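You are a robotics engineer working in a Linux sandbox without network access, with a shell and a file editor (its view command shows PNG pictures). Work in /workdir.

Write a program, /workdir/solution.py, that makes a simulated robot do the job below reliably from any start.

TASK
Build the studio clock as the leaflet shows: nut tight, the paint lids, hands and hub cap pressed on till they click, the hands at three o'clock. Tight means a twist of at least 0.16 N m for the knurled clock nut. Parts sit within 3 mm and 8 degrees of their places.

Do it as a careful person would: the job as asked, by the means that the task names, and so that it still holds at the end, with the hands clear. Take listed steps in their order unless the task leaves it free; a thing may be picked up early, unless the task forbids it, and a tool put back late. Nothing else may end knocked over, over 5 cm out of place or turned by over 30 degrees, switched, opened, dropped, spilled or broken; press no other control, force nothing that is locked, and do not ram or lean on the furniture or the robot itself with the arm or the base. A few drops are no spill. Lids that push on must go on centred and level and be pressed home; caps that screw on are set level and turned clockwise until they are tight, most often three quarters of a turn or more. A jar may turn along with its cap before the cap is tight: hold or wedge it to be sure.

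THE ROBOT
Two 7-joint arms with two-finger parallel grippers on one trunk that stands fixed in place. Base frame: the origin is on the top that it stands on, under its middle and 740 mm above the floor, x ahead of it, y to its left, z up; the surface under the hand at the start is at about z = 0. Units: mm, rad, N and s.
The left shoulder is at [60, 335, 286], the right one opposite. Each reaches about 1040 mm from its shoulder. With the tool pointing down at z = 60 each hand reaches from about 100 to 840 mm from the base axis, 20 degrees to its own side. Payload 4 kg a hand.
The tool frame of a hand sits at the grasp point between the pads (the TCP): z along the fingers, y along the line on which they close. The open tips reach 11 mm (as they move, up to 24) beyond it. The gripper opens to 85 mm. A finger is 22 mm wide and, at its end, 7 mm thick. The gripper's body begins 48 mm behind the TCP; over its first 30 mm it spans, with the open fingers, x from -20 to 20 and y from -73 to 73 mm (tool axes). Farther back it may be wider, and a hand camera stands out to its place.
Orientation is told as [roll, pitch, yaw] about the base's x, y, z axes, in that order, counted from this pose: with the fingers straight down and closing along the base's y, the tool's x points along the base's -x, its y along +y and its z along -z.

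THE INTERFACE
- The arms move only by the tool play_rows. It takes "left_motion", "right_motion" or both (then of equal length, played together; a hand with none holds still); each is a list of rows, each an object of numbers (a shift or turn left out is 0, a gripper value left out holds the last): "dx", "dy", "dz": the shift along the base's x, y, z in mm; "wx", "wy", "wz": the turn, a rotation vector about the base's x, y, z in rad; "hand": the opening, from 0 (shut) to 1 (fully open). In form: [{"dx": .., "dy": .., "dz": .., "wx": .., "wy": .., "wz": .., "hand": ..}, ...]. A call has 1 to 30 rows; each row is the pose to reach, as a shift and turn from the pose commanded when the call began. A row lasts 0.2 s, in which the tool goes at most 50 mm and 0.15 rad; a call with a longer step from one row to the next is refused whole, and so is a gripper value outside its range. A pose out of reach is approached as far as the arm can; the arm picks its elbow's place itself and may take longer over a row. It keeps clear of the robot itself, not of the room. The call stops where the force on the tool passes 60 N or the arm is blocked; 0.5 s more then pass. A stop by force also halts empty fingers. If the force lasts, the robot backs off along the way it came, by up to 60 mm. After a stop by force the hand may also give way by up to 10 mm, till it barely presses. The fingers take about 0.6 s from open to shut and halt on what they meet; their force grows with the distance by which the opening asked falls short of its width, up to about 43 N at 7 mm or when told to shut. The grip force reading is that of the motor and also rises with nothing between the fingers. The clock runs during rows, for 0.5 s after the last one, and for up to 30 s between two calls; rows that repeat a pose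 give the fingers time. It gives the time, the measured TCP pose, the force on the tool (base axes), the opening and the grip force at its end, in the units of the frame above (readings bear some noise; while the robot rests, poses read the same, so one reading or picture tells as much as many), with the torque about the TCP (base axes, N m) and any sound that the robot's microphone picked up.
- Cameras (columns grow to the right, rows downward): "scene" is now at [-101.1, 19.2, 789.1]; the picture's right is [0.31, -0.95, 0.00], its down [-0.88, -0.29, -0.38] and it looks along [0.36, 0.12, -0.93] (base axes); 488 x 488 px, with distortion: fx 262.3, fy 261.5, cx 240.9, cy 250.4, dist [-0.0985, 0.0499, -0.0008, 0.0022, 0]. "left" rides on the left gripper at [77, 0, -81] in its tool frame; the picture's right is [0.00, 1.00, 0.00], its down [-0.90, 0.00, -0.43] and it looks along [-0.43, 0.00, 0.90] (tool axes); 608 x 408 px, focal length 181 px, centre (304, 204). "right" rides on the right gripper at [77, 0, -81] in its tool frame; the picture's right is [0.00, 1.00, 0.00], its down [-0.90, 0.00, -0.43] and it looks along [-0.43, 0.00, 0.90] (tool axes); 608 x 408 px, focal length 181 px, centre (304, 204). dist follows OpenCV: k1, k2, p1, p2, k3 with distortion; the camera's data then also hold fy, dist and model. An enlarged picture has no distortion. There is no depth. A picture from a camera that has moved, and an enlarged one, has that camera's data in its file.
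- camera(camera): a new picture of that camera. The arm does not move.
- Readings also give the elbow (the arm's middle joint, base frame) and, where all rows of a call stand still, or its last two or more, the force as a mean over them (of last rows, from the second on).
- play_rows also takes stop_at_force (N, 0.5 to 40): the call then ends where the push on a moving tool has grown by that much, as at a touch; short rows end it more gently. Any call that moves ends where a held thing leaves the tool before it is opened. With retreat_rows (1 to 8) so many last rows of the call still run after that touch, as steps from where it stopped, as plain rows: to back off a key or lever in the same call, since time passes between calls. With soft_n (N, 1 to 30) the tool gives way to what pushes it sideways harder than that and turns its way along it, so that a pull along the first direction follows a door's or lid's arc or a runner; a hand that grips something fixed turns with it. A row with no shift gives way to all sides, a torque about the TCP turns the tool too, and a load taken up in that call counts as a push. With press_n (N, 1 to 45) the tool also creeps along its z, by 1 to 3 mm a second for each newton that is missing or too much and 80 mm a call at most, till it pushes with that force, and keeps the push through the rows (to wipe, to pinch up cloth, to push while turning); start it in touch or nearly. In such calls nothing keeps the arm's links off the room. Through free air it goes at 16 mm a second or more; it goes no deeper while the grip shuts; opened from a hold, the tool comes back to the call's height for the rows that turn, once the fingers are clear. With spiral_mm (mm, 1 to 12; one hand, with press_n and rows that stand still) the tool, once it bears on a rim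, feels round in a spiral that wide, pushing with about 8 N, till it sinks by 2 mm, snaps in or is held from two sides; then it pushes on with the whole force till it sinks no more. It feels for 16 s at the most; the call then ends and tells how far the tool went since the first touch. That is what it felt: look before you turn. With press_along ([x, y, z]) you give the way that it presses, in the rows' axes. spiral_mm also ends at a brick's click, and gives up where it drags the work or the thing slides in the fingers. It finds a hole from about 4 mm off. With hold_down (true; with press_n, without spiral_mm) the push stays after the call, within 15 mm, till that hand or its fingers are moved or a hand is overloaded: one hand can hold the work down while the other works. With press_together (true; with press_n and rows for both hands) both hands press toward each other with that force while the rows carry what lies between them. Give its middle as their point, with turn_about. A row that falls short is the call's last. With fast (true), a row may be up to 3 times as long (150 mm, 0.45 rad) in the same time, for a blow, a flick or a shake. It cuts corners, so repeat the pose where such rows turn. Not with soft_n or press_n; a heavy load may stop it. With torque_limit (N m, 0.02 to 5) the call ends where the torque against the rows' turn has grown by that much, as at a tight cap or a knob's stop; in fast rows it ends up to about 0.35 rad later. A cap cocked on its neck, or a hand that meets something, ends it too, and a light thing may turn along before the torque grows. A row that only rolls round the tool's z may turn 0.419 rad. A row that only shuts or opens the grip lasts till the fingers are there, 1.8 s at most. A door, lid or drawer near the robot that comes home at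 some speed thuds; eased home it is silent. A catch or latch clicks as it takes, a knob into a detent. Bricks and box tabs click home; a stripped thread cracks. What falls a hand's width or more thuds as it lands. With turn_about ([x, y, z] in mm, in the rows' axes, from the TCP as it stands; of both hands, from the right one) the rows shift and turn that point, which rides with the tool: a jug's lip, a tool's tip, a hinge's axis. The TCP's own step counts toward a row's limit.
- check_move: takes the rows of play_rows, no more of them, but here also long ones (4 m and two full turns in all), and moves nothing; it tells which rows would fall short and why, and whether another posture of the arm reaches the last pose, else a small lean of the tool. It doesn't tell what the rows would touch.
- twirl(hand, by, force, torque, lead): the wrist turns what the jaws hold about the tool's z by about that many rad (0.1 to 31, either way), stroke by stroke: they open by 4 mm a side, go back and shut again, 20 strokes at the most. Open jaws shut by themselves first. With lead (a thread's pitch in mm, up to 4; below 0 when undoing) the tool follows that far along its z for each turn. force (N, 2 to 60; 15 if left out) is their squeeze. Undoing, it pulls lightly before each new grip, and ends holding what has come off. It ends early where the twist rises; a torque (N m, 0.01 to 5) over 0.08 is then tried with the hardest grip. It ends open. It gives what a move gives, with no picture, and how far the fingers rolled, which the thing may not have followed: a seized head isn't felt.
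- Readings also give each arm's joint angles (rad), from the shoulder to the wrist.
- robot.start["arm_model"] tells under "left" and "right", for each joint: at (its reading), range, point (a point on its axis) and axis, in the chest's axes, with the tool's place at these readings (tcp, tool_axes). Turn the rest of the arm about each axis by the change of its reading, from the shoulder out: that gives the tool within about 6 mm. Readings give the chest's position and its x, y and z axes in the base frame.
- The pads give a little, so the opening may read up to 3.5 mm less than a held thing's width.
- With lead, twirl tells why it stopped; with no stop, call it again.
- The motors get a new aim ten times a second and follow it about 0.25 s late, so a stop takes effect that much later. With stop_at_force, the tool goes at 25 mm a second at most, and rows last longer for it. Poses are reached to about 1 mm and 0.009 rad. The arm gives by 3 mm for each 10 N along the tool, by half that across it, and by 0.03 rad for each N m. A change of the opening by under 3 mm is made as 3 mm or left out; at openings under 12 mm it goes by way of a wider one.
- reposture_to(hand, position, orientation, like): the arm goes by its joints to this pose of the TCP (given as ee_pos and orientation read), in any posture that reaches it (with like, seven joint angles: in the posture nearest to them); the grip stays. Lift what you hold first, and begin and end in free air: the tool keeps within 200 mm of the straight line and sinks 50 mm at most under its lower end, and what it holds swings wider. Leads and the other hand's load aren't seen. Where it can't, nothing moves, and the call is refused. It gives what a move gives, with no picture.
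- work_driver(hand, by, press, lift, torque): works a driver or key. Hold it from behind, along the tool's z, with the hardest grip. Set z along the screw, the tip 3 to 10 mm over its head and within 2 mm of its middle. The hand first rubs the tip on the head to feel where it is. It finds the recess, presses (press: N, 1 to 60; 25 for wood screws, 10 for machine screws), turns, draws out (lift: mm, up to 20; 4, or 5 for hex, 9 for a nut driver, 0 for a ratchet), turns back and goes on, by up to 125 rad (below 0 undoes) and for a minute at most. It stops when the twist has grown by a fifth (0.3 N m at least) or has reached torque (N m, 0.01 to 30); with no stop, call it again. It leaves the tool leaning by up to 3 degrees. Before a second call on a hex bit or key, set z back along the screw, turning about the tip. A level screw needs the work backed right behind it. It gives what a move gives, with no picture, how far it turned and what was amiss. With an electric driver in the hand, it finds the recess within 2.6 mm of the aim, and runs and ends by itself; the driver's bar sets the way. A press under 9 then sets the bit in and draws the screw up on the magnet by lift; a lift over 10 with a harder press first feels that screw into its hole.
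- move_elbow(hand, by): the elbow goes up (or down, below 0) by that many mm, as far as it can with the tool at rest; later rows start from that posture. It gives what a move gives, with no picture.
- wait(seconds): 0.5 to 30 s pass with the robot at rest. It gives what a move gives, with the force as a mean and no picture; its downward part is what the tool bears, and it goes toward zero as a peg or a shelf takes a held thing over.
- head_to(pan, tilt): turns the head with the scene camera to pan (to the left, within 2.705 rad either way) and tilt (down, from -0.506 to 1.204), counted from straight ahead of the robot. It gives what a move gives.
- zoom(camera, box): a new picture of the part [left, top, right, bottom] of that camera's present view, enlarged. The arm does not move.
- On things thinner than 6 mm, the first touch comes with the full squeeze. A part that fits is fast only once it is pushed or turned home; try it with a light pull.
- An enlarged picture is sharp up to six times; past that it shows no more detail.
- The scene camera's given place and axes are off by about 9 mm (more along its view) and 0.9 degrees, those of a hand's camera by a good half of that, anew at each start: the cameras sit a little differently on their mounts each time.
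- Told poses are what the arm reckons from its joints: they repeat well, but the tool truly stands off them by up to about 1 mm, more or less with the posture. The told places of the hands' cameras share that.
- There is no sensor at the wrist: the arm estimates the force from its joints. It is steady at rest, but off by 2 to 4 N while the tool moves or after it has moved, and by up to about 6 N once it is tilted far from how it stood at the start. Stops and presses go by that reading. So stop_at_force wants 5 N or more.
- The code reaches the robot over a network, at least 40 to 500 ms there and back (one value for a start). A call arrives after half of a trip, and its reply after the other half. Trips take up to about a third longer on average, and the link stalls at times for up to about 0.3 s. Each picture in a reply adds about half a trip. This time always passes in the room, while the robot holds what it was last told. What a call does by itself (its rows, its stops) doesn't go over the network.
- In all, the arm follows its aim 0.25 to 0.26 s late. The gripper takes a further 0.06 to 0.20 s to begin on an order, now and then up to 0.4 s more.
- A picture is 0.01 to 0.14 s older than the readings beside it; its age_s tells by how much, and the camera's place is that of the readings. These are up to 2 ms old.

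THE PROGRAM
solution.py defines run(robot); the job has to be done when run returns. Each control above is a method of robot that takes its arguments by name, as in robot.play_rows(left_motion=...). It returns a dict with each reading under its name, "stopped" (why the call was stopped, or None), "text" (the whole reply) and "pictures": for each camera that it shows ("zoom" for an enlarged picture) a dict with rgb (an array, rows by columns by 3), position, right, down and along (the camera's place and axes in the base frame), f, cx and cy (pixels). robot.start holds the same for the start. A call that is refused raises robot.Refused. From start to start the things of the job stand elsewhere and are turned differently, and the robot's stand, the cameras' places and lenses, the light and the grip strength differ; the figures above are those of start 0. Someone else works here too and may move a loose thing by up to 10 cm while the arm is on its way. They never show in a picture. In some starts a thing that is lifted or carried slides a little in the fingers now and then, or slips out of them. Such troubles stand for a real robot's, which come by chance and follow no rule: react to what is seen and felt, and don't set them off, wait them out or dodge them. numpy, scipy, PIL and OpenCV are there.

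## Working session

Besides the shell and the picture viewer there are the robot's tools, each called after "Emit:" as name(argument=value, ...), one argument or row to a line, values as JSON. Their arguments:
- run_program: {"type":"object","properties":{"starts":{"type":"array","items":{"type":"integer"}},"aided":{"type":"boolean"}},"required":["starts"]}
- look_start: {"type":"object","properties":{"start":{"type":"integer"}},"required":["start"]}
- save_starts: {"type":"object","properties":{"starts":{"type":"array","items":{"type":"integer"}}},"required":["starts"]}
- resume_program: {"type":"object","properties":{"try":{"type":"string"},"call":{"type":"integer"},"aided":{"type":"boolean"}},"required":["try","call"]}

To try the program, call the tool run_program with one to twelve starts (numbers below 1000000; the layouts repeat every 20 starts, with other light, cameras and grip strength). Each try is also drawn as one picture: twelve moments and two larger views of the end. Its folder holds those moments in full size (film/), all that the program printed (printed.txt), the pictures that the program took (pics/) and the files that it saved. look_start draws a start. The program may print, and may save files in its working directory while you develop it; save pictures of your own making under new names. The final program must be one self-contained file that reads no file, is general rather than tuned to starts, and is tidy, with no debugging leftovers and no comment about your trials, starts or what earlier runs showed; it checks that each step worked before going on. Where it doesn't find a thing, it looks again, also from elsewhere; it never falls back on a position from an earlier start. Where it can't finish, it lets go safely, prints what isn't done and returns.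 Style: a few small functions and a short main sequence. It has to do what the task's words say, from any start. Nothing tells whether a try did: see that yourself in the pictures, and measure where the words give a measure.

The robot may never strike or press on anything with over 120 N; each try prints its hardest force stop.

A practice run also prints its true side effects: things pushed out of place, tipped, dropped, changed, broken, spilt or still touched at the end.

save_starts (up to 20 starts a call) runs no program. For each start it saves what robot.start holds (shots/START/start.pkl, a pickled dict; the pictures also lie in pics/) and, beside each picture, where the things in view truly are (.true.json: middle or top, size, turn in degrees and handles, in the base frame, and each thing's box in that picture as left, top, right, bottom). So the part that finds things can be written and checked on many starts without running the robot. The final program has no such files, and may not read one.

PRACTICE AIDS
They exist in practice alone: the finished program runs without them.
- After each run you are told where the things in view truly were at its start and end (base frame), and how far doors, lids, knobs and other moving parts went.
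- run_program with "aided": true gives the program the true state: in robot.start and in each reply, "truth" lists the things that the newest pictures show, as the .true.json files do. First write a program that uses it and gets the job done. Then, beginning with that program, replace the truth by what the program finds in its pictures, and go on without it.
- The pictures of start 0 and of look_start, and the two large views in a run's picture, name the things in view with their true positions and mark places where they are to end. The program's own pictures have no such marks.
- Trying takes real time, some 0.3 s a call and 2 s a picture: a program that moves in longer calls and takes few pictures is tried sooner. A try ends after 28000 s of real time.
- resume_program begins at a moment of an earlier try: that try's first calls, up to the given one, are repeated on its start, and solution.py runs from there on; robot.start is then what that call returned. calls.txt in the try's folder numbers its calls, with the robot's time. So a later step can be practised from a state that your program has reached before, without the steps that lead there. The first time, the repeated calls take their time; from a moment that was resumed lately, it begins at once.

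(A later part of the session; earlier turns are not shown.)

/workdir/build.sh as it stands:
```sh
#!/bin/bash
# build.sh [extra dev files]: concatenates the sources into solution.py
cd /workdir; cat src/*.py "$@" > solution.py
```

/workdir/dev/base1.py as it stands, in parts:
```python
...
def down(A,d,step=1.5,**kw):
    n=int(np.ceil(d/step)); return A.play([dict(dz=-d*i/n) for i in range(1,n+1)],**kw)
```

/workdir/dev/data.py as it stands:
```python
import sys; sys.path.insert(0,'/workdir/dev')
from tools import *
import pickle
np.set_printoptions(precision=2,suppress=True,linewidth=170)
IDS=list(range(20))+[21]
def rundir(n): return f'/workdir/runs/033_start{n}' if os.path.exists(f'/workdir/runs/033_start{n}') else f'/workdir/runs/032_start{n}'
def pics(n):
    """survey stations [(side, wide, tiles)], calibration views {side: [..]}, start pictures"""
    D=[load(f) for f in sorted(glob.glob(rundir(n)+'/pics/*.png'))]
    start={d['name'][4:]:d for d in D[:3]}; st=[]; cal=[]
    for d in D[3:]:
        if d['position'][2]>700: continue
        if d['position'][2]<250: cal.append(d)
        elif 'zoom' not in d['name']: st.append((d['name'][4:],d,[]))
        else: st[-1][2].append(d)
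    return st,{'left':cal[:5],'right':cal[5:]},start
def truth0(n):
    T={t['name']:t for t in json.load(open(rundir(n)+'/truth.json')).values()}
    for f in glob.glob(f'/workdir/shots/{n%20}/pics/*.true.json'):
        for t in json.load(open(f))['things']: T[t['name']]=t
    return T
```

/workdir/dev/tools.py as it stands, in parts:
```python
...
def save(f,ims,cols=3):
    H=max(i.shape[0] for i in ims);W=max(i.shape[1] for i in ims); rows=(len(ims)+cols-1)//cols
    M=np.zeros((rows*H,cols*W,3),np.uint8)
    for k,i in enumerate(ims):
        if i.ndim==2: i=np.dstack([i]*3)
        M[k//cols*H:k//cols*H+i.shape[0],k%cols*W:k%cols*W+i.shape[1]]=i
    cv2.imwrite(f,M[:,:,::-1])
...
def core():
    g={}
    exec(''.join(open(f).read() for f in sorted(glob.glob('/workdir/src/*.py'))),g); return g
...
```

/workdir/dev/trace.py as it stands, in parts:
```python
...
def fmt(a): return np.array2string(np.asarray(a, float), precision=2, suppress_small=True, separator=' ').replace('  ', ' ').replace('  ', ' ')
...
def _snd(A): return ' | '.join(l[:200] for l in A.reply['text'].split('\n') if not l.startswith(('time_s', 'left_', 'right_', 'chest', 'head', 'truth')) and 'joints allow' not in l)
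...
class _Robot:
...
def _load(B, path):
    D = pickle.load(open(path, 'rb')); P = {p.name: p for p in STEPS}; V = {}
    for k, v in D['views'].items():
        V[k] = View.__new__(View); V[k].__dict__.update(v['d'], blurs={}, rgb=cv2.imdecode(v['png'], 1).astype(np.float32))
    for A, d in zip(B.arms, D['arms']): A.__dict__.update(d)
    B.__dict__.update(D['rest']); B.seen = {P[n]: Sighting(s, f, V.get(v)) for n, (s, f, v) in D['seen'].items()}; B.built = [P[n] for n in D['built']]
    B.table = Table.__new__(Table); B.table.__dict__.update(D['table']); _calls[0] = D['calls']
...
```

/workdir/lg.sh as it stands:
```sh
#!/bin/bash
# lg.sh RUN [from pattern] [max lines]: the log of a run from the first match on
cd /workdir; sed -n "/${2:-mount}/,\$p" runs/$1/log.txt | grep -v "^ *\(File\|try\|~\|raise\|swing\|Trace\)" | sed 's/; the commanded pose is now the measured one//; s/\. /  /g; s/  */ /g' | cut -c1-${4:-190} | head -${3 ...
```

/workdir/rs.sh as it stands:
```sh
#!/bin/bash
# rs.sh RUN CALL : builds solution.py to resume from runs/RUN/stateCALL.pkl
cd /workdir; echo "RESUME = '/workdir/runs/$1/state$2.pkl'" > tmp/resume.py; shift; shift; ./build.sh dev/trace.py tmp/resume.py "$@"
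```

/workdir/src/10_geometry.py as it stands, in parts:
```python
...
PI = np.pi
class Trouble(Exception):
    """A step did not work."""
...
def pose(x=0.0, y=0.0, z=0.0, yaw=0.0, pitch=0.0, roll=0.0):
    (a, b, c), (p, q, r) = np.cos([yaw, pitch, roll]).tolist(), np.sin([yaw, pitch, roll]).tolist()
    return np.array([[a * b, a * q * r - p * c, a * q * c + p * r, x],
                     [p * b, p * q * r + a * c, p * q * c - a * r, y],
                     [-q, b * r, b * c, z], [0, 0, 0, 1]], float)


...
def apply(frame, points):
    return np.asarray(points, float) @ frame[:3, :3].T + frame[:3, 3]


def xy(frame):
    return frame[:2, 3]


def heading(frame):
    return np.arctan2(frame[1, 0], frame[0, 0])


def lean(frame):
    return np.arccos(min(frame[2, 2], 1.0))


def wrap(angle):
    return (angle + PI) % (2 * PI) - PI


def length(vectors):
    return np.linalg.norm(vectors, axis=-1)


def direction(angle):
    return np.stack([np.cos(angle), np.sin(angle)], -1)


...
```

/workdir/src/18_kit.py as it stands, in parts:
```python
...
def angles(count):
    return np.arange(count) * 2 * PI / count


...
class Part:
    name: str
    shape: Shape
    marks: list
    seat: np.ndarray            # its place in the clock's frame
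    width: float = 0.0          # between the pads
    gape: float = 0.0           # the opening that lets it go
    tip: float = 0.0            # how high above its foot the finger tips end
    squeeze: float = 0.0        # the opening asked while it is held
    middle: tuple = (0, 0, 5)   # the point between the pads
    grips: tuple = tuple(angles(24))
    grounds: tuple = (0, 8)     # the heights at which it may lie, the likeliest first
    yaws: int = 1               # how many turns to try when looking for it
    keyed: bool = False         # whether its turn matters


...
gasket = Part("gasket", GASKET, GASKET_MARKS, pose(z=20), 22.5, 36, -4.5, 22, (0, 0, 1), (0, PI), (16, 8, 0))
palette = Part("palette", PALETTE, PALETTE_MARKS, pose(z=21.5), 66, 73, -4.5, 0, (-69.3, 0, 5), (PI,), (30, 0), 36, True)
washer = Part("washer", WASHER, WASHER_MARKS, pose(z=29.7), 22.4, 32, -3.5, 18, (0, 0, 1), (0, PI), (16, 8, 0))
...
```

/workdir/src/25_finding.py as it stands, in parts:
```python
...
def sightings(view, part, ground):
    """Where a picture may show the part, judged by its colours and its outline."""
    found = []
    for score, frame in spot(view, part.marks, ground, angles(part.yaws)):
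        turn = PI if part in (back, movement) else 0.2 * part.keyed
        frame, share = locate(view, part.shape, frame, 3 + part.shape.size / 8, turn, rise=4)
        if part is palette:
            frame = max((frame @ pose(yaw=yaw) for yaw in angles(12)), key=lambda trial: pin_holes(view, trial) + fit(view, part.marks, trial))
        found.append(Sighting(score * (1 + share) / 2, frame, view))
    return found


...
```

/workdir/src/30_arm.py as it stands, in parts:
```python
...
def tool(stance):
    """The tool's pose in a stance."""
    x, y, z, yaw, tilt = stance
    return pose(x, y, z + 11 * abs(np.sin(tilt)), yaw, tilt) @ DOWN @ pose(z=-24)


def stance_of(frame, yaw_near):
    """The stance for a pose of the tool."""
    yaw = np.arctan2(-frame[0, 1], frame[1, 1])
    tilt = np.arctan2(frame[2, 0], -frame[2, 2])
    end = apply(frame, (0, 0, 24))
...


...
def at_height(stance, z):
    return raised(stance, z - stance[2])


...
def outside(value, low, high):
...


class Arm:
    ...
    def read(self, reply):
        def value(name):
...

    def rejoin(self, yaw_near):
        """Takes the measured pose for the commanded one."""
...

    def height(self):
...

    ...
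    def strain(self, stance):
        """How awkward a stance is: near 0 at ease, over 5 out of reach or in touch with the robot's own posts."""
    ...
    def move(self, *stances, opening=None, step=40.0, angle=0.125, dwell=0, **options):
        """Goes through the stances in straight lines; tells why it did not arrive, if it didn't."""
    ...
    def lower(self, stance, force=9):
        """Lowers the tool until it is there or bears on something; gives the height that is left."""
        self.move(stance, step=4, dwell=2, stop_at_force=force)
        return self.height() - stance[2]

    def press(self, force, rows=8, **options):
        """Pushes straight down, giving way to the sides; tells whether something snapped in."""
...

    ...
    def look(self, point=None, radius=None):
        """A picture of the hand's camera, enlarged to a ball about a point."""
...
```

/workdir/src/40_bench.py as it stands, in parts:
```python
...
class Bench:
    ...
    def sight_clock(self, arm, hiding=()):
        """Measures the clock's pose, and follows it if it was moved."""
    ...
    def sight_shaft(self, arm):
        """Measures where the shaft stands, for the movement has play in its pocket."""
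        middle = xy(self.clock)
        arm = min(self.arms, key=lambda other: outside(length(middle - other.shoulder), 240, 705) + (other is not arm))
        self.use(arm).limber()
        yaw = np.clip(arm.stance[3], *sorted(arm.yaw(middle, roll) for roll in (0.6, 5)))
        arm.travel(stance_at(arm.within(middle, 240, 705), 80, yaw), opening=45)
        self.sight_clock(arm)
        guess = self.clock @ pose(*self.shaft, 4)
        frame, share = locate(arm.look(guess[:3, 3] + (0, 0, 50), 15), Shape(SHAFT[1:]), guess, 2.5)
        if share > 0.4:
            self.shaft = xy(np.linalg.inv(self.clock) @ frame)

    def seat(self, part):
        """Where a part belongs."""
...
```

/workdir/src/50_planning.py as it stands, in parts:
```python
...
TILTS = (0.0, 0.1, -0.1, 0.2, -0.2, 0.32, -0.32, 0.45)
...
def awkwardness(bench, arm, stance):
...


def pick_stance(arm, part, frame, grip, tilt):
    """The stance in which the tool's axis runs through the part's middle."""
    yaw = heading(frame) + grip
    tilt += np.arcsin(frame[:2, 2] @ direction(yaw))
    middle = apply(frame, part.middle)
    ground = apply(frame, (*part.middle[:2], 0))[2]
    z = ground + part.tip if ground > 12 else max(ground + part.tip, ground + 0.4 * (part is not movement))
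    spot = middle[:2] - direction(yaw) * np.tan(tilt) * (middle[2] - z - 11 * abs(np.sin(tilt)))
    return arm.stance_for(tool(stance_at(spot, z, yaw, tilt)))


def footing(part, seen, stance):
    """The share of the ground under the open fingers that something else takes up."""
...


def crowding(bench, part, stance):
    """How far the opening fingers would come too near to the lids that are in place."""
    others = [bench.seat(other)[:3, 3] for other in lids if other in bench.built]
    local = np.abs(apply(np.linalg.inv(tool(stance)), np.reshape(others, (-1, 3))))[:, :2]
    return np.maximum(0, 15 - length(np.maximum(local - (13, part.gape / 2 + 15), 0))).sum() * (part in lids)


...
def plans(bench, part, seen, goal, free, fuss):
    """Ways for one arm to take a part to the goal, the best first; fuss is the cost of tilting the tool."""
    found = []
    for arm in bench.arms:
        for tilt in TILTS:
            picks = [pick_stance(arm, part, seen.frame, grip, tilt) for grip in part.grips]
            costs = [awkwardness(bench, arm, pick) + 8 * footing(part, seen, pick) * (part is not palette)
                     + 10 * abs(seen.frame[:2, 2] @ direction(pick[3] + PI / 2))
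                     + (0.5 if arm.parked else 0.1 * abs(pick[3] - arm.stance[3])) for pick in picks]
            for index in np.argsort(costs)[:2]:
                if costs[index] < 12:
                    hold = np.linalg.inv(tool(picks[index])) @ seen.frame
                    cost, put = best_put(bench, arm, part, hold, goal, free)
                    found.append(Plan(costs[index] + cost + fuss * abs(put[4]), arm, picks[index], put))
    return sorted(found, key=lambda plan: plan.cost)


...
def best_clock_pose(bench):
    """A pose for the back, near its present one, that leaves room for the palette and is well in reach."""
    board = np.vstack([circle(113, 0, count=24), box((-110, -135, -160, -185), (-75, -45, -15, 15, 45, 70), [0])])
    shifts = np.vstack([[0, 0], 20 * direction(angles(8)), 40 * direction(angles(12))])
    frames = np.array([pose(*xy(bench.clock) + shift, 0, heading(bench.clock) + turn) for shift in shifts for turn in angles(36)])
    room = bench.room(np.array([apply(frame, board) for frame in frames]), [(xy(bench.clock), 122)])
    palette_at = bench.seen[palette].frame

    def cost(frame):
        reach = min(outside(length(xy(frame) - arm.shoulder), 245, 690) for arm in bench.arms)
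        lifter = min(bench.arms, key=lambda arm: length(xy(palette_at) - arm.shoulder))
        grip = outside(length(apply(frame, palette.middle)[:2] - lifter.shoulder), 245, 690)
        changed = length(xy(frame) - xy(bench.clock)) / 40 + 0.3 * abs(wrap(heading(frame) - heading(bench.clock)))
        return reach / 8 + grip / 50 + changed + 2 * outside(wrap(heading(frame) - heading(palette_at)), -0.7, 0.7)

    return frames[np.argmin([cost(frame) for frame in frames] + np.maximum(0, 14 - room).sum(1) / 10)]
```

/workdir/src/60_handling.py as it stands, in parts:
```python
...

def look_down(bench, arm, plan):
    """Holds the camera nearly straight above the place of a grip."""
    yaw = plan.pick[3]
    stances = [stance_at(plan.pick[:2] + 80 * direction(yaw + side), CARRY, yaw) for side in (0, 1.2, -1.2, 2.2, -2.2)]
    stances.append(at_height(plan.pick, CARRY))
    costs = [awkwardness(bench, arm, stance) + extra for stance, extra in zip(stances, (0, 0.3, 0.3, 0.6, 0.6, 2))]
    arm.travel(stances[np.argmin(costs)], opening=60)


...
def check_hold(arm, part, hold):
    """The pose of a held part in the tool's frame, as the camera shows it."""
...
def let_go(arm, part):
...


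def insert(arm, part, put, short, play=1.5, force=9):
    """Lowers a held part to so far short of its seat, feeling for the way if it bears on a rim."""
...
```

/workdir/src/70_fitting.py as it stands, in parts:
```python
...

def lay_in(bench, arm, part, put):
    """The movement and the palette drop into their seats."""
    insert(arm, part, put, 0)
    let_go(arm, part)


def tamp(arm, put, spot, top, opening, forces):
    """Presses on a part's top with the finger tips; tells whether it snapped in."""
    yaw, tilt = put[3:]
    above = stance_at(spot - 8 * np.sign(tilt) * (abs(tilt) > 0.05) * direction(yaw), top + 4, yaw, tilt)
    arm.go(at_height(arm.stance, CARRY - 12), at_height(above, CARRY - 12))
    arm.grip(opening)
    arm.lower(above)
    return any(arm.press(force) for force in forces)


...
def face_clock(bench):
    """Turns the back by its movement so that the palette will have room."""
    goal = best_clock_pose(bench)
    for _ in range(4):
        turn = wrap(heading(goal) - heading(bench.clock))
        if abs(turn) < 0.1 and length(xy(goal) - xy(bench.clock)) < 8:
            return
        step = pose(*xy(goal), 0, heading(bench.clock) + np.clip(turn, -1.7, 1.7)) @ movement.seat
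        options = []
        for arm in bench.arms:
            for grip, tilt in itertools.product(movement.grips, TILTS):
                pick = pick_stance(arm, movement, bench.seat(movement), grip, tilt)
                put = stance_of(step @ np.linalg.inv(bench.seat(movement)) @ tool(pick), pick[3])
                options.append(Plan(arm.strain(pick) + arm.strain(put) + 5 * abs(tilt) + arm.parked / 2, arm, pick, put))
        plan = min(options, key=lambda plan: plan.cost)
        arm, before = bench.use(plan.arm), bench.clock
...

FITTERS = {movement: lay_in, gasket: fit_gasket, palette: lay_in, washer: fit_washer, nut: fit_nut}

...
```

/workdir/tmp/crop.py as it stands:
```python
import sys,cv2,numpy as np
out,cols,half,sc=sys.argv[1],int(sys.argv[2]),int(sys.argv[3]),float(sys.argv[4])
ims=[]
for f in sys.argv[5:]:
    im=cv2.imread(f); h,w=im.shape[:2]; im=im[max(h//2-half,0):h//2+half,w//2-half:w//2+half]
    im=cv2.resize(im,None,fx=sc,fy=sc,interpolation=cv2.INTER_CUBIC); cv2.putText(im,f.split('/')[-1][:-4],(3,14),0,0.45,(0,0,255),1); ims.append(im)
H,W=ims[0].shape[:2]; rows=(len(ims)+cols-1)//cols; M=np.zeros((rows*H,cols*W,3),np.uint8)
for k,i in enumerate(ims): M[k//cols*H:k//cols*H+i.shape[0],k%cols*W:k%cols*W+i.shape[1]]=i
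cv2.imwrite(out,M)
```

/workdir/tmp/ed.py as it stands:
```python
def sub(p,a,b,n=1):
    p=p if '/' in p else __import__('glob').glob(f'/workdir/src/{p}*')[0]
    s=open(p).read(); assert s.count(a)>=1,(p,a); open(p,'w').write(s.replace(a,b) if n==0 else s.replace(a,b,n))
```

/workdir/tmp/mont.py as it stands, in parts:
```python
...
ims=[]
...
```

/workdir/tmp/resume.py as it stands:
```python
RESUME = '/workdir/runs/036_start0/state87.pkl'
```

```bash
cd /workdir && ./lg.sh 037_start0 "mount gasket"; R=runs/037_start0; python tmp/mont.py tmp/a.png 2 1 $(ls $R/v*.jpg | tail -n 1) $(ls $R/film/* | tail -1)
```

```text
 mount gasket #87 t218
 take gasket #87 t218
 choose 0.2 right [239.05 -9.73 11.64 0 0 ] [268.09 181.8 15.34 -1.5 0 ] spare None
 refind True 1.00 [239.69 -10.01 16.9 0.07 0 ]
 choose 0.1 right [239.69 -10.01 12.4 0 0 ] [268.09 181.8 15.34 -1.5 0 ] spare None
 loc measure v1 s0.71 [239.34 -9.55 15.66 0.07 0 ] d [-0.35 0.46 -1.24] 0.0
 crossing [239.71 -9.74 15.06]
 lower -0.4 [239.5 -9.6 10.16 -0 0 ] F[ 0.2 -1.2 1.7] o41.5 
 grip 22 -> [239.6 -9.5 10.66 -0 0 ] F[-0.4 -1.2 1.7] o23.1 
 hover right gasket #97 t234
 loc check_hold v2 s0.45 [267.17 181.25 80.46 -85.94 0.33] d [-1.02 -0.41 -0 ] 0.0
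 loc sight_clock v3 s0.99 [267.7 181.58 -0.12 19.05 0.05] d [-0.36 0.07 0.04] 0.1
 insert right gasket #101 t241
 lower -0.6 [267.89 182.12 38.85 -1.5 0.01] F[-0.5 -0.5 1.7] o26.9 
 press 18 False [268.4 183.59 20.65 -1.51 -0.01] F[ 0 -0.2 10.2] o25.5 
 grip 36 -> [268.25 183.48 20.35 -1.51 -0.01] F[-0.4 -0.4 2.2] o36.4 
 tamp right #105 t251
 move fell short [266.63 180 72.06 -1.5 -0 ] F[-0.8 0 1.4] o36.4 q[ 0.9 0.85 -0.53 1.39 0.45 1.03 0.12]
 grip 14 -> [267.68 181.47 78.42 -1.5 0.01] F[-1.3 -0.1 0 ] o14.3 
 move stopped in row 12 (right hand): the force on the tool changed by as much as was asked; the commanded pose now lies on the row's line, as far along as the tool got [268.24 182.07 38.02 
 lower 4.0 [268.24 182.07 38.02 -1.5 0.01] F[-1.2 -1.2 3.8] o14.3 stopped in row 12 (right hand): the force on the tool changed by as much as was asked; the commanded pose now lies on the ro
 press 18 False [268.58 182.59 22.87 -1.5 0.01] F[ 0.1 -1.1 10.8] o14.3 
 move fell short [267.88 180.94 86.55 -1.5 0.01] F[-0.8 -0.7 0.5] o30.3 q[ 0.89 0.82 -0.53 1.4 0.44 1.03 0.13]
 inspect right gasket #112 t263
 loc sight_clock v4 s1.00 [267.76 181.43 0.03 18.98 0.06] d [ 0.06 -0.15 0.16] -0.1
 loc inspect v5 s0.47 [267.76 182.1 20.03 18.98 0 ] d [-0.03 0.39 0 ] 0.0
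 mount palette #114 t263
 take palette #114 t263
 choose 1.6 left [283.39 456.72 25.06 3.44 -0.2 ] [200.84 158.55 17.03 3.47 -0.2 ] spare None
 refind True 0.66 [350.78 479.96 28.66 17.3 0 ]
 choose 1.1 left [283.2 458.91 24.16 3.44 -0.2 ] [200.84 158.55 17.03 3.47 -0.2 ] spare None
 loc measure v6 s1.00 [350.4 479.66 28.43 17.29 0 ] d [-0.38 -0.3 -0.24] -0.0
 crossing [350.62 479.84 28.86]
 lower 0.3 [282.32 459.25 24.7 3.44 -0.2 ] F[-0.8 -1 0 ] o73.1 
 grip 0 -> [281.78 459.34 31.08 3.44 -0.2 ] F[-4.9 -0.6 16.6] o54.7 
 !! TROUBLE the palette is not between the fingers
 arm = mount(bench, part)
 def mount(B, part): _dump(B); return _mount(B, part)
 arm, hold, spare = take(bench, part)
<run_path>.Trouble: the palette is not between the fingers
```

View /workdir/tmp/a.png

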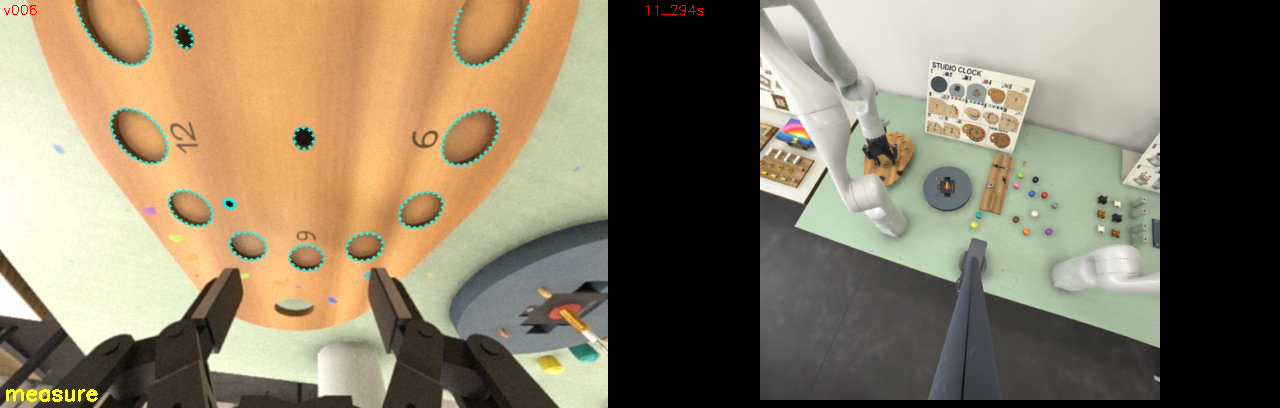

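```bash
cd /workdir && cat > tmp/p1.py <<'E'
import sys; sys.path.insert(0,'/workdir/dev')
from data import *
S=core(); globals().update({k:v for k,v in S.items() if k!='load'})
for n in range(20):
    T=truth0(n); P=T['wooden palette']; B=T['clock back']
    yaw=np.radians(P['turn_deg'] if 'turn_deg' in P else [v for k,v in P.items() if 'turn' in k or 'yaw' in k][0]); m=np.array([v for k,v in P.items() if k in('middle','center','centre','pos')][0][:2])
    b=np.array([v for k,v in B.items() if k in('middle','center','centre','pos')][0][:2])
    hole=m+35*direction(yaw); L=np.array([60,335.]); R=L*[1,-1]
    d=[length(hole+69.3*direction(yaw+PI+k*PI/6)-L) for k in (-2,-1,0,1,2)]
    print(n,'hole',hole.round(),'yaw',round(np.degrees(yaw)),'gripL',np.round(d),'R',round(length(hole-69.3*direction(yaw)-R)),'back',b.round(),'L',round(length(b-L)),'R',round(length(b-R)))
E
python tmp/p1.py
```

```text
0 hole [350. 479.] yaw 17 gripL [307. 274. 256. 261. 285.] R 825 back [269. 181.] L 260 R 557
1 hole [350. 464.] yaw 12 gripL [304. 270. 250. 253. 276.] R 816 back [228. 162.] L 241 R 525
2 hole [293. 551.] yaw -12 gripL [352. 319. 283. 256. 249.] R 915 back [290. 256.] L 243 R 634
3 hole [230. 725.] yaw 18 gripL [452. 417. 383. 360. 358.] R 1044 back [301. 399.] L 249 R 773
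4 hole [341. 603.] yaw -2 gripL [412. 377. 343. 322. 321.] R 964 back [293. 301.] L 235 R 677
5 hole [310. 520.] yaw -7 gripL [334. 298. 265. 244. 245.] R 882 back [297. 248.] L 252 R 629
6 hole [280. 518.] yaw 1 gripL [304. 269. 236. 218. 223.] R 865 back [241. 215.] L 217 R 579
7 hole [372. 548.] yaw 1 gripL [388. 352. 322. 308. 317.] R 914 back [267. 279.] L 214 R 648
8 hole [353. 466.] yaw -14 gripL [337. 302. 270. 252. 258.] R 848 back [243. 162.] L 252 R 530
9 hole [352. 503.] yaw -1 gripL [345. 309. 280. 268. 279.] R 869 back [324. 220.] L 288 R 615
10 hole [321. 554.] yaw 3 gripL [356. 320. 288. 272. 278.] R 906 back [266. 307.] L 208 R 674
11 hole [287. 502.] yaw 1 gripL [296. 260. 229. 213. 221.] R 850 back [300. 218.] L 267 R 603
12 hole [321. 416.] yaw 8 gripL [257. 224. 205. 210. 235.] R 766 back [202. 125.] L 254 R 481
13 hole [316. 979.] yaw 17 gripL [721. 686. 652. 629. 625.] R 1308 back [249. 640.] L 359 R 993
14 hole [424. 574.] yaw -6 gripL [452. 416. 384. 367. 371.] R 963 back [333. 261.] L 283 R 656
15 hole [341. 564.] yaw 7 gripL [372. 336. 306. 293. 303.] R 916 back [266. 281.] L 213 R 650
16 hole [279. 561.] yaw -22 gripL [362. 332. 296. 264. 246.] R 935 back [320. 275.] L 267 R 663
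17 hole [328. 564.] yaw 1 gripL [370. 334. 302. 284. 288.] R 919 back [359. 284.] L 303 R 687
18 hole [375. 419.] yaw -7 gripL [323. 288. 263. 257. 275.] R 801 back [186. 149.] L 225 R 500
19 hole [252. 527.] yaw 5 gripL [292. 256. 223. 204. 208.] R 865 back [267. 210.] L 242 R 583
```

```bash
cd /workdir && python - <<'E'
import sys; sys.path.insert(0,'/workdir/tmp')
from ed import sub
sub('18','''    middle: tuple = (0, 0, 5)   # the point between the pads
    grips: tuple = tuple(angles(24))
''','''    middle: tuple = (0, 0, 5)   # the point between the pads, before the turn of the grip
    grips: tuple = tuple(angles(24))
''')
sub('18','''(-69.3, 0, 5), (PI,), (30, 0)''','''(69.3, 0, 5), tuple(angles(12)[3:10]), (29.5, 0)''')
sub('50','''    middle = apply(frame, part.middle)
    ground = apply(frame, (*part.middle[:2], 0))[2]
''','''    middle, (_, _, ground) = apply(frame @ pose(yaw=grip), [part.middle, (part.middle[0], 0, 0)])
''')
sub('50','''        for tilt in TILTS:
            picks''','''        for tilt in TILTS[:1] if part is palette else TILTS:
            picks''')
sub('50','''            costs = [awkwardness(bench, arm, pick) + 8 * footing(part, seen, pick) * (part is not palette)
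''','''            costs = [awkwardness(bench, arm, pick) + (overhang(grip) if part is palette else 8 * footing(part, seen, pick))
''')
sub('50','''for pick in picks]
            for index in np.argsort(costs)[:2]:''','''for pick, grip in zip(picks, part.grips)]
            for index in np.argsort(costs)[:7 if part is palette else 2]:''')
sub('50','''def crowding(''','''def overhang(grip):
    """The cost of holding the palette by two wells that are far from its heavy end."""
    return 0.6 * (grip - PI) ** 2


def crowding(''')
sub('50','''    palette_at = bench.seen[palette].frame

    def cost(frame):
        reach = min(outside(length(xy(frame) - arm.shoulder), 245, 690) for arm in bench.arms)
        lifter = min(bench.arms, key=lambda arm: length(xy(palette_at) - arm.shoulder))
        grip = outside(length(apply(frame, palette.middle)[:2] - lifter.shoulder), 245, 690)
        changed = length(xy(frame) - xy(bench.clock)) / 40 + 0.3 * abs(wrap(heading(frame) - heading(bench.clock)))
        return reach / 8 + grip / 50 + changed + 2 * outside(wrap(heading(frame) - heading(palette_at)), -0.7, 0.7)

    return frames[np.argmin([cost(frame) for frame in frames] + np.maximum(0, 14 - room).sum(1) / 10)]
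''','''    source = bench.seen[palette].frame
    lifter = min(bench.arms, key=lambda arm: length(xy(source) - arm.shoulder))

    def strains(frame):
        return np.array([lifter.strain(pick_stance(lifter, palette, frame, grip, 0)) for grip in palette.grips])

    def cost(frame):
        reach = min(outside(length(xy(frame) - arm.shoulder), 245, 690) for arm in bench.arms)
        changed = length(xy(frame) - xy(bench.clock)) / 40 + 0.3 * abs(wrap(heading(frame) - heading(bench.clock)))
        return reach / 8 + changed + min(lifting + strains(frame)) + 0.3 * abs(wrap(heading(frame) - heading(source)))

    lifting = strains(source) + overhang(np.array(palette.grips))
    cramped = np.maximum(0, 14 - room).sum(1) / 10
    return frames[min(np.flatnonzero(cramped < cramped.min() + 4), key=lambda index: cramped[index] + cost(frames[index]))]
''')
sub('30','''        self.move(stance, step=4, dwell=2, stop_at_force=force)
        return''','''        for _ in range(4):
            before = self.height()
            if not self.move(stance, step=4, dwell=2, stop_at_force=force) or self.height() > before - 1:
                break
        return''')
sub('70','''    return any(arm.press(force) for force in forces)''','''    return any(arm.press(force, rows=11) for force in forces)''')
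E
./rs.sh 037_start0 114
```

```text
(no output)
```

Emit:
resume_program(
  try="037_start0",
  call=114,
  aided=true,
)

```text
start 0: the program ran to its end; ended at 302 s after 18 calls; force stops 0; side effects: clock palette is still touched; picture: runs/038_start0/film.png
truly, at the start (base frame, mm): clock back middle [269.0, 181.0, 15.0], turned 96.0 degrees; clock movement middle [465.0, -249.0, 31.0], turned -164.0 degrees; rubber gasket middle [240.0, -10.0, 17.0], turned -90.0 degrees; wooden palette middle [317.0, 469.0, 34.0], turned 17.0 degrees; brass washer middle [290.0, -10.0, 17.0], turned -90.0 degrees; knurled clock nut middle [331.0, 14.0, 13.0], turned 11.0 degrees; yellow paint lid middle [146.0, 33.0, 11.0], turned -41.0 degrees; orange paint lid middle [179.0, -164.0, 11.0], turned 160.0 degrees; red paint lid middle [356.0, -208.0, 11.0], turned 40.0 degrees; pink paint lid middle [365.0, -90.0, 11.0], turned -104.0 degrees; purple paint lid middle [206.0, -248.0, 11.0], turned -165.0 degrees; blue paint lid middle [347.0, -157.0, 11.0], turned -76.0 degrees; teal paint lid middle [191.0, 27.0, 11.0], turned -101.0 degrees; green paint lid middle [416.0, -96.0, 11.0], turned -118.0 degrees; brown paint lid middle [217.0, -116.0, 11.0], turned -62.0 degrees; black paint lid middle [417.0, -161.0, 11.0], turned -83.0 degrees
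truly, at the end (base frame, mm): clock back middle [268.0, 181.0, 15.0], turned 19.0 degrees; clock movement middle [266.0, 186.0, 35.0], turned 18.0 degrees; rubber gasket middle [268.0, 182.0, 22.0], turned 180.0 degrees; wooden palette middle [234.0, 169.0, 84.0], turned 18.0 degrees; brass washer middle [290.0, -10.0, 17.0], turned -90.0 degrees; knurled clock nut middle [331.0, 14.0, 13.0], turned 11.0 degrees; yellow paint lid middle [146.0, 33.0, 11.0], turned -41.0 degrees; orange paint lid middle [179.0, -164.0, 11.0], turned 160.0 degrees; red paint lid middle [356.0, -208.0, 11.0], turned 40.0 degrees; pink paint lid middle [365.0, -90.0, 11.0], turned -104.0 degrees; purple paint lid middle [206.0, -248.0, 11.0], turned -165.0 degrees; blue paint lid middle [347.0, -157.0, 11.0], turned -76.0 degrees; teal paint lid middle [191.0, 27.0, 11.0], turned -101.0 degrees; green paint lid middle [416.0, -96.0, 11.0], turned -118.0 degrees; brown paint lid middle [217.0, -116.0, 11.0], turned -62.0 degrees; black paint lid middle [417.0, -161.0, 11.0], turned -83.0 degrees
#132 hover: the clock is not where it was
CRASH   File "solution.py", line 1112, in hover
    bench.sight_clock(arm, [apply(held, points) for points in part.shape.solids or [part.shape.points]])
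    ~~~~~~~~~~~~~~~~~^^^^^^^^^^^^^^^^^^^^^^^^^^^^^^^^^^^^^^^^^^^^^^^^^^^^^^^^^^^^^^^^^^^^^^^^^^^^^^^^^^^
  File "solution.py", line 884, in sight_clock
    raise Trouble("the clock is not where it was")
<run_path>.Trouble: the clock is not where it was

built 2 cpu 1
```

```bash
cd /workdir && ./lg.sh 038_start0 "mount"; R=runs/038_start0; python tmp/mont.py tmp/a.png 3 .8 $(ls $R/v*.jpg) 
```

```text
 mount palette #114 t264
 take palette #114 t264
 choose 0.8 left [303.94 426.81 25.06 3.97 0 ] [222.29 129.29 17.03 4 0 ] spare None
 refind True 0.63 [349.21 479.63 28.49 17.26 0 ]
 choose 0.3 left [302.17 428.73 23.99 3.97 0 ] [222.29 129.29 17.03 4 0 ] spare None
 loc measure v1 s1.00 [350.1 479.77 28.8 17.28 0 ] d [0.9 0.15 0.31] 0.0
 crossing [349.73 479.59 28.97]
 lower -0.5 [302.53 429 23.98 3.97 -0 ] F[-0.4 0 -0.5] o73.1 
 grip 0 -> [303.06 428.93 26.2 3.96 0 ] F[0.6 1.7 5.7] o65.6 
 hover left palette #128 t295
 loc check_hold v2 s1.00 [266.9 181.08 78.17 18.72 0.47] d [-0.01 -0.28 -0.15] -0.4
 loc sight_clock v3 s0.00 [267.76 181.43 0.03 18.98 0 ] d [0 0 0.] 0.0
 !! TROUBLE the clock is not where it was
 arm = mount(bench, part)
 def mount(B, part): _dump(B); return _mount(B, part)
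 put = hover(bench, arm, part, hold)
 bench.sight_clock(arm, [apply(held, points) for points in part.shape.solids or [part.shape.points]])
<run_path>.Trouble: the clock is not where it was
```

View /workdir/tmp/a.png

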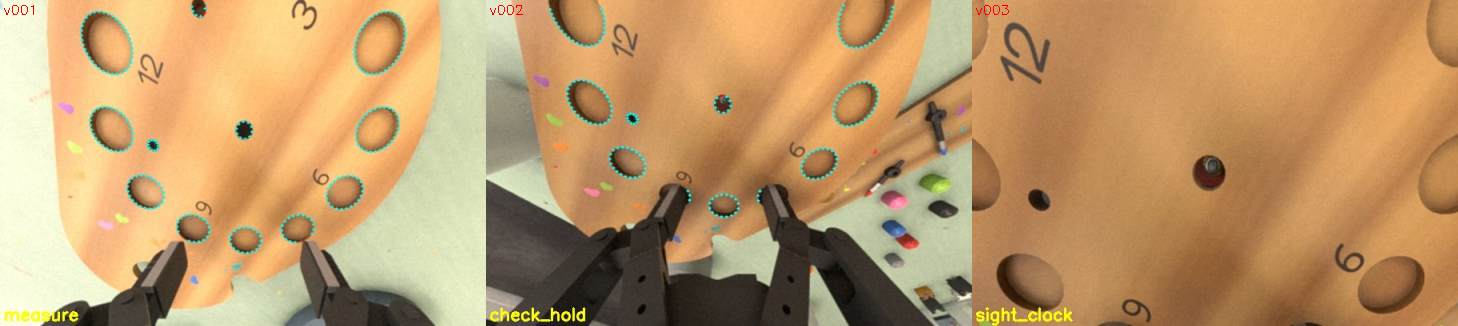

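```bash
cd /workdir && python - <<'E'
import sys; sys.path.insert(0,'/workdir/tmp')
from ed import sub
sub('40','''        arm = min(self.arms, key=lambda other: outside(length(middle - other.shoulder), 240, 705) + (other is not arm))
''','')
sub('60','''        bench.sight_clock(arm, [apply(held, points) for points in part.shape.solids or [part.shape.points]])
''','''        if part is not palette:
            bench.sight_clock(arm, [apply(held, points) for points in part.shape.solids or [part.shape.points]])
''')
sub('60','''    look_down(bench, arm, plan)
    if not refind''','''    if part is palette:
        bench.sight_shaft(arm)
    look_down(bench, arm, plan)
    if not refind''')
sub('70','''def lay_in(bench, arm, part, put):
    """The movement and the palette drop into their seats."""
    insert(arm, part, put, 0)
    let_go(arm, part)
''','''def fit_movement(bench, arm, part, put):
    insert(arm, part, put, 0)
    let_go(arm, part)


def fit_palette(bench, arm, part, put):
    """The palette hides the clock and tips in the fingers where it bears on something, so it is watched on the way down."""
    hold = np.linalg.inv(tool(put)) @ bench.seat(part)
    for short in (38, 16, 3):
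        insert(arm, part, put, short)
        if lean(arm.now @ check_hold(arm, part, hold)) > 0.04:
            raise Trouble("the palette does not pass over the shaft and the pins")
    insert(arm, part, put, 0)
    let_go(arm, part)
''')
sub('70','FITTERS = {movement: lay_in, gasket: fit_gasket, palette: lay_in,','FITTERS = {movement: fit_movement, gasket: fit_gasket, palette: fit_palette,')
E
./rs.sh 037_start0 114
```

```text
(no output)
```

Emit:
resume_program(
  try="037_start0",
  call=114,
  aided=true,
)

```text
start 0: the program ran to its end; ended at 315 s after 26 calls; force stops 0; side effects: clock palette is still touched; picture: runs/039_start0/film.png
truly, at the start (base frame, mm): clock back middle [269.0, 181.0, 15.0], turned 96.0 degrees; clock movement middle [465.0, -249.0, 31.0], turned -164.0 degrees; rubber gasket middle [240.0, -10.0, 17.0], turned -90.0 degrees; wooden palette middle [317.0, 469.0, 34.0], turned 17.0 degrees; brass washer middle [290.0, -10.0, 17.0], turned -90.0 degrees; knurled clock nut middle [331.0, 14.0, 13.0], turned 11.0 degrees; yellow paint lid middle [146.0, 33.0, 11.0], turned -41.0 degrees; orange paint lid middle [179.0, -164.0, 11.0], turned 160.0 degrees; red paint lid middle [356.0, -208.0, 11.0], turned 40.0 degrees; pink paint lid middle [365.0, -90.0, 11.0], turned -104.0 degrees; purple paint lid middle [206.0, -248.0, 11.0], turned -165.0 degrees; blue paint lid middle [347.0, -157.0, 11.0], turned -76.0 degrees; teal paint lid middle [191.0, 27.0, 11.0], turned -101.0 degrees; green paint lid middle [416.0, -96.0, 11.0], turned -118.0 degrees; brown paint lid middle [217.0, -116.0, 11.0], turned -62.0 degrees; black paint lid middle [417.0, -161.0, 11.0], turned -83.0 degrees
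truly, at the end (base frame, mm): clock back middle [268.0, 181.0, 15.0], turned 19.0 degrees; clock movement middle [266.0, 186.0, 35.0], turned 18.0 degrees; rubber gasket middle [268.0, 182.0, 22.0], turned 180.0 degrees; wooden palette middle [235.0, 168.0, 46.0], turned 19.0 degrees; brass washer middle [290.0, -10.0, 17.0], turned -90.0 degrees; knurled clock nut middle [331.0, 14.0, 13.0], turned 11.0 degrees; yellow paint lid middle [146.0, 33.0, 11.0], turned -41.0 degrees; orange paint lid middle [179.0, -164.0, 11.0], turned 160.0 degrees; red paint lid middle [356.0, -208.0, 11.0], turned 40.0 degrees; pink paint lid middle [365.0, -90.0, 11.0], turned -104.0 degrees; purple paint lid middle [206.0, -248.0, 11.0], turned -165.0 degrees; blue paint lid middle [347.0, -157.0, 11.0], turned -76.0 degrees; teal paint lid middle [191.0, 27.0, 11.0], turned -101.0 degrees; green paint lid middle [416.0, -96.0, 11.0], turned -118.0 degrees; brown paint lid middle [217.0, -116.0, 11.0], turned -62.0 degrees; black paint lid middle [417.0, -161.0, 11.0], turned -83.0 degrees
#140 mount: the palette does not pass over the shaft and the pins
CRASH   File "solution.py", line 1309, in mount
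    FITTERS.get(part, snap_on)(bench, arm, part, put)
    ~~~~~~~~~~~~~~~~~~~~~~~~~~^^^^^^^^^^^^^^^^^^^^^^^
  File "solution.py", line 1179, in fit_palette
    raise Trouble("the palette does not pass over the shaft and the pins")
<run_path>.Trouble: the palette does not pass over the shaft and the pins

built 2 cpu 1
```

```bash
cd /workdir && ./lg.sh 039_start0 "mount"; R=runs/039_start0; python tmp/mont.py tmp/a.png 3 .9 $(ls $R/v*.jpg) 
```

```text
 mount palette #114 t264
 take palette #114 t264
 choose 0.8 left [303.94 426.81 25.06 3.97 0 ] [222.29 129.29 17.03 4 0 ] spare None
 sight_shaft left #120 t280
 loc sight_clock v1 s1.00 [267.46 181.1 0.27 19.21 0.11] d [-0.3 -0.33 0.24] 0.2
 loc sight_shaft v2 s0.78 [267.81 180.74 4.27 19.21 0 ] d [ 0.33 -0.64 0 ] 0.0
 sight_shaft [ 0.22 -0.45]
 refind True 0.63 [349.51 479.58 28.62 17.26 0 ]
 choose 0.3 left [302.47 428.69 24.12 3.97 0 ] [222.37 128.45 17.27 4 0 ] spare None
 loc measure v3 s1.00 [350.27 479.47 28.48 17.3 0 ] d [ 0.76 -0.11 -0.14] 0.0
 crossing [350.04 479.34 29.48]
 lower 0.5 [303.55 428.68 25.48 3.96 -0 ] F[-0.9 1 -0.2] o73.1 
 grip 0 -> [303.53 428.76 25.97 3.97 -0 ] F[0 0.1 2.7] o65.6 
 hover left palette #131 t300
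 loc check_hold v4 s0.99 [268.24 180.69 78.27 18.97 0.34] d [ 0.58 0.15 -1.04] -0.2
 insert left palette #133 t304
 lower -0.3 [221.65 129.01 57.06 4 -0 ] F[-0.5 -0.3 -1.4] o65.6 
 loc check_hold v5 s1.00 [267.08 180.94 59.65 18.99 0.33] d [-0.37 -0.33 0.18] 0.0
 insert left palette #136 t308
 move fell short [222.6 128.1 38.17 4 0.01] F[-2.2 -0.8 6 ] o65.6 q[ 0.8 0.41 -0.13 2.42 0.2 0.32 -1.97]
 lower 1.1 [222.86 128.08 36.42 4 0.01] F[-2.2 -2.7 8.7] o65.6 
 loc check_hold v6 s0.99 [268.07 180.42 42.28 19.02 2.84] d [-0.46 -0.01 2.65] -0.1
 !! TROUBLE the palette does not pass over the shaft and the pins
 arm = mount(bench, part)
 def mount(B, part): _dump(B); return _mount(B, part)
 FITTERS.get(part, snap_on)(bench, arm, part, put)
<run_path>.Trouble: the palette does not pass over the shaft and the pins
```

View /workdir/tmp/a.png

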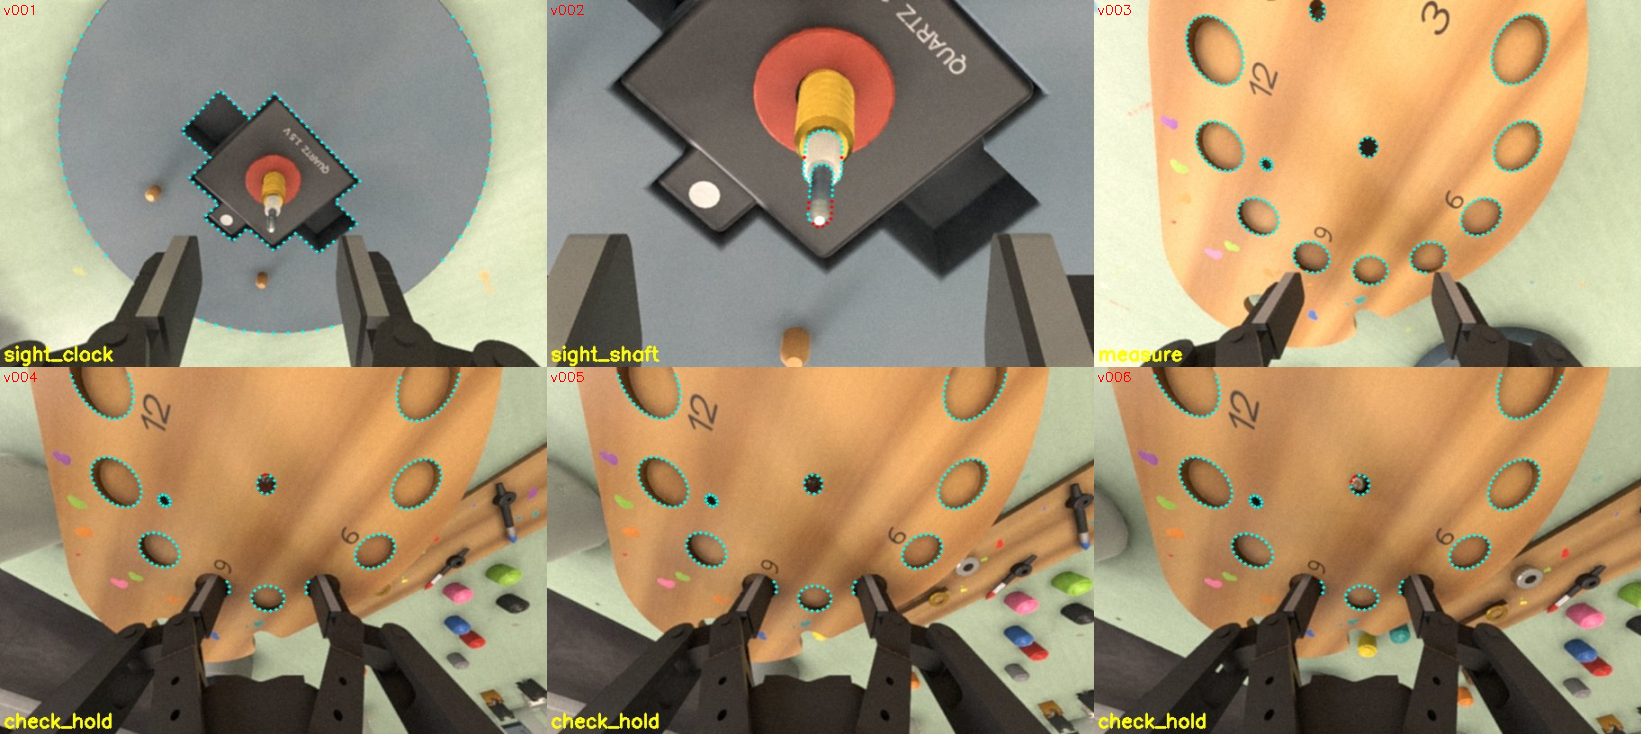

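```bash
cd /workdir && cat > dev/x1.py <<'E'
def run(robot):
    robot=_Robot(robot); B=Bench(robot); _load(B,RESUME); A=B.arms[0]; A.read(robot.start); A.rejoin(4.0)
    P=lambda t: print(t,fmt(stance_of(A.now,4)[:3]),fmt(A.reply['left_contact_force']),fmt(A.reply['left_torque']),_snd(A)[:250])
    def pic(tag):
        c=apply(A.now,(69.3,0,14)); v=A.look(c,10); PIL.Image.fromarray(v.rgb.astype(np.uint8)).save(f'x_{tag}.png')
    s=at_height(A.stance,41.5); A.move(s,step=4,dwell=3); P('down'); pic('0')
    base=A.stance.copy()
    for k,(dx,dy) in enumerate([(.5,0),(1,0),(1,.5),(0,.5),(-.5,0),(0,0)]):
        A.move(base+np.array([dx,dy,0,0,0]),dwell=3); print(dx,dy,fmt(stance_of(A.now,4)[:3]-base[:3]))
    pic('1')
    A.lower(at_height(base,37)); P('low'); pic('2')
    A.press(8,spiral_mm=2.5); P('spiral'); pic('3')
E
./rs.sh 037_start0 114 dev/x1.py
```

```text
(no output)
```

Emit:
resume_program(
  try="039_start0",
  call=136,
  aided=true,
)

```text
start 0: the program ran to its end; ended at 342 s after 13 calls; force stops 0; side effects: clock palette is still touched; picture: runs/040_start0/film.png
truly, at the start (base frame, mm): clock back middle [269.0, 181.0, 15.0], turned 96.0 degrees; clock movement middle [465.0, -249.0, 31.0], turned -164.0 degrees; rubber gasket middle [240.0, -10.0, 17.0], turned -90.0 degrees; wooden palette middle [317.0, 469.0, 34.0], turned 17.0 degrees; brass washer middle [290.0, -10.0, 17.0], turned -90.0 degrees; knurled clock nut middle [331.0, 14.0, 13.0], turned 11.0 degrees; yellow paint lid middle [146.0, 33.0, 11.0], turned -41.0 degrees; orange paint lid middle [179.0, -164.0, 11.0], turned 160.0 degrees; red paint lid middle [356.0, -208.0, 11.0], turned 40.0 degrees; pink paint lid middle [365.0, -90.0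, 11.0], turned -104.0 degrees; purple paint lid middle [206.0, -248.0, 11.0], turned -165.0 degrees; blue paint lid middle [347.0, -157.0, 11.0], turned -76.0 degrees; teal paint lid middle [191.0, 27.0, 11.0], turned -101.0 degrees; green paint lid middle [416.0, -96.0, 11.0], turned -118.0 degrees; brown paint lid middle [217.0, -116.0, 11.0], turned -62.0 degrees; black paint lid middle [417.0, -161.0, 11.0], turned -83.0 degrees
truly, at the end (base frame, mm): clock movement middle [271.0, 178.0, 35.0], turned 19.0 degrees; rubber gasket middle [273.0, 173.0, 21.0], turned -179.0 degrees; wooden palette middle [239.0, 161.0, 26.0], turned 19.0 degrees; brass washer middle [290.0, -10.0, 17.0], turned -90.0 degrees; knurled clock nut middle [331.0, 14.0, 13.0], turned 11.0 degrees; yellow paint lid middle [146.0, 33.0, 11.0], turned -41.0 degrees; orange paint lid middle [179.0, -164.0, 11.0], turned 160.0 degrees; red paint lid middle [356.0, -208.0, 11.0], turned 40.0 degrees; pink paint lid middle [365.0, -90.0, 11.0], turned -104.0 degrees; purple paint lid middle [206.0, -248.0, 11.0], turned -165.0 degrees; blue paint lid middle [347.0, -157.0, 11.0], turned -76.0 degrees; teal paint lid middle [191.0, 27.0, 11.0], turned -101.0 degrees; green paint lid middle [416.0, -96.0, 11.0], turned -118.0 degrees; brown paint lid middle [217.0, -116.0, 11.0], turned -62.0 degrees; black paint lid middle [417.0, -161.0, 11.0], turned -83.0 degrees; grey paint lid middle [322.0, -256.0, 11.0], turned -161.0 degrees
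down [221.95 128.21 41.26] [ 0.9 0. -2.3] [-0.25 0.18 0.03] 
0.5 0 [ 0.64 -0.53 -0.24]
1 0 [ 1.34 -0.03 0.16]
1 0.5 [ 1.04 0.67 -0.14]
0 0.5 [-0.06 0.47 0.36]
-0.5 0 [-0.06 0.47 0.36]
0 0 [-0.06 0.47 0.36]
low [221.45 128.41 36.26] [ 0.6 1. -2.4] [-0.4 0.09 0.03] 
spiral [226.86 121.73 17.9 ] [-0.3 4.2 -1.8] [-0.41 -0.02 0.11] the left tool went since the first touch: [5.3, -7.1, -0.5]
```

```bash
cd /workdir && R=runs/040_start0; python tmp/crop.py tmp/a.png 4 100 2 $R/x_*.png
```

```text
(no output)
```

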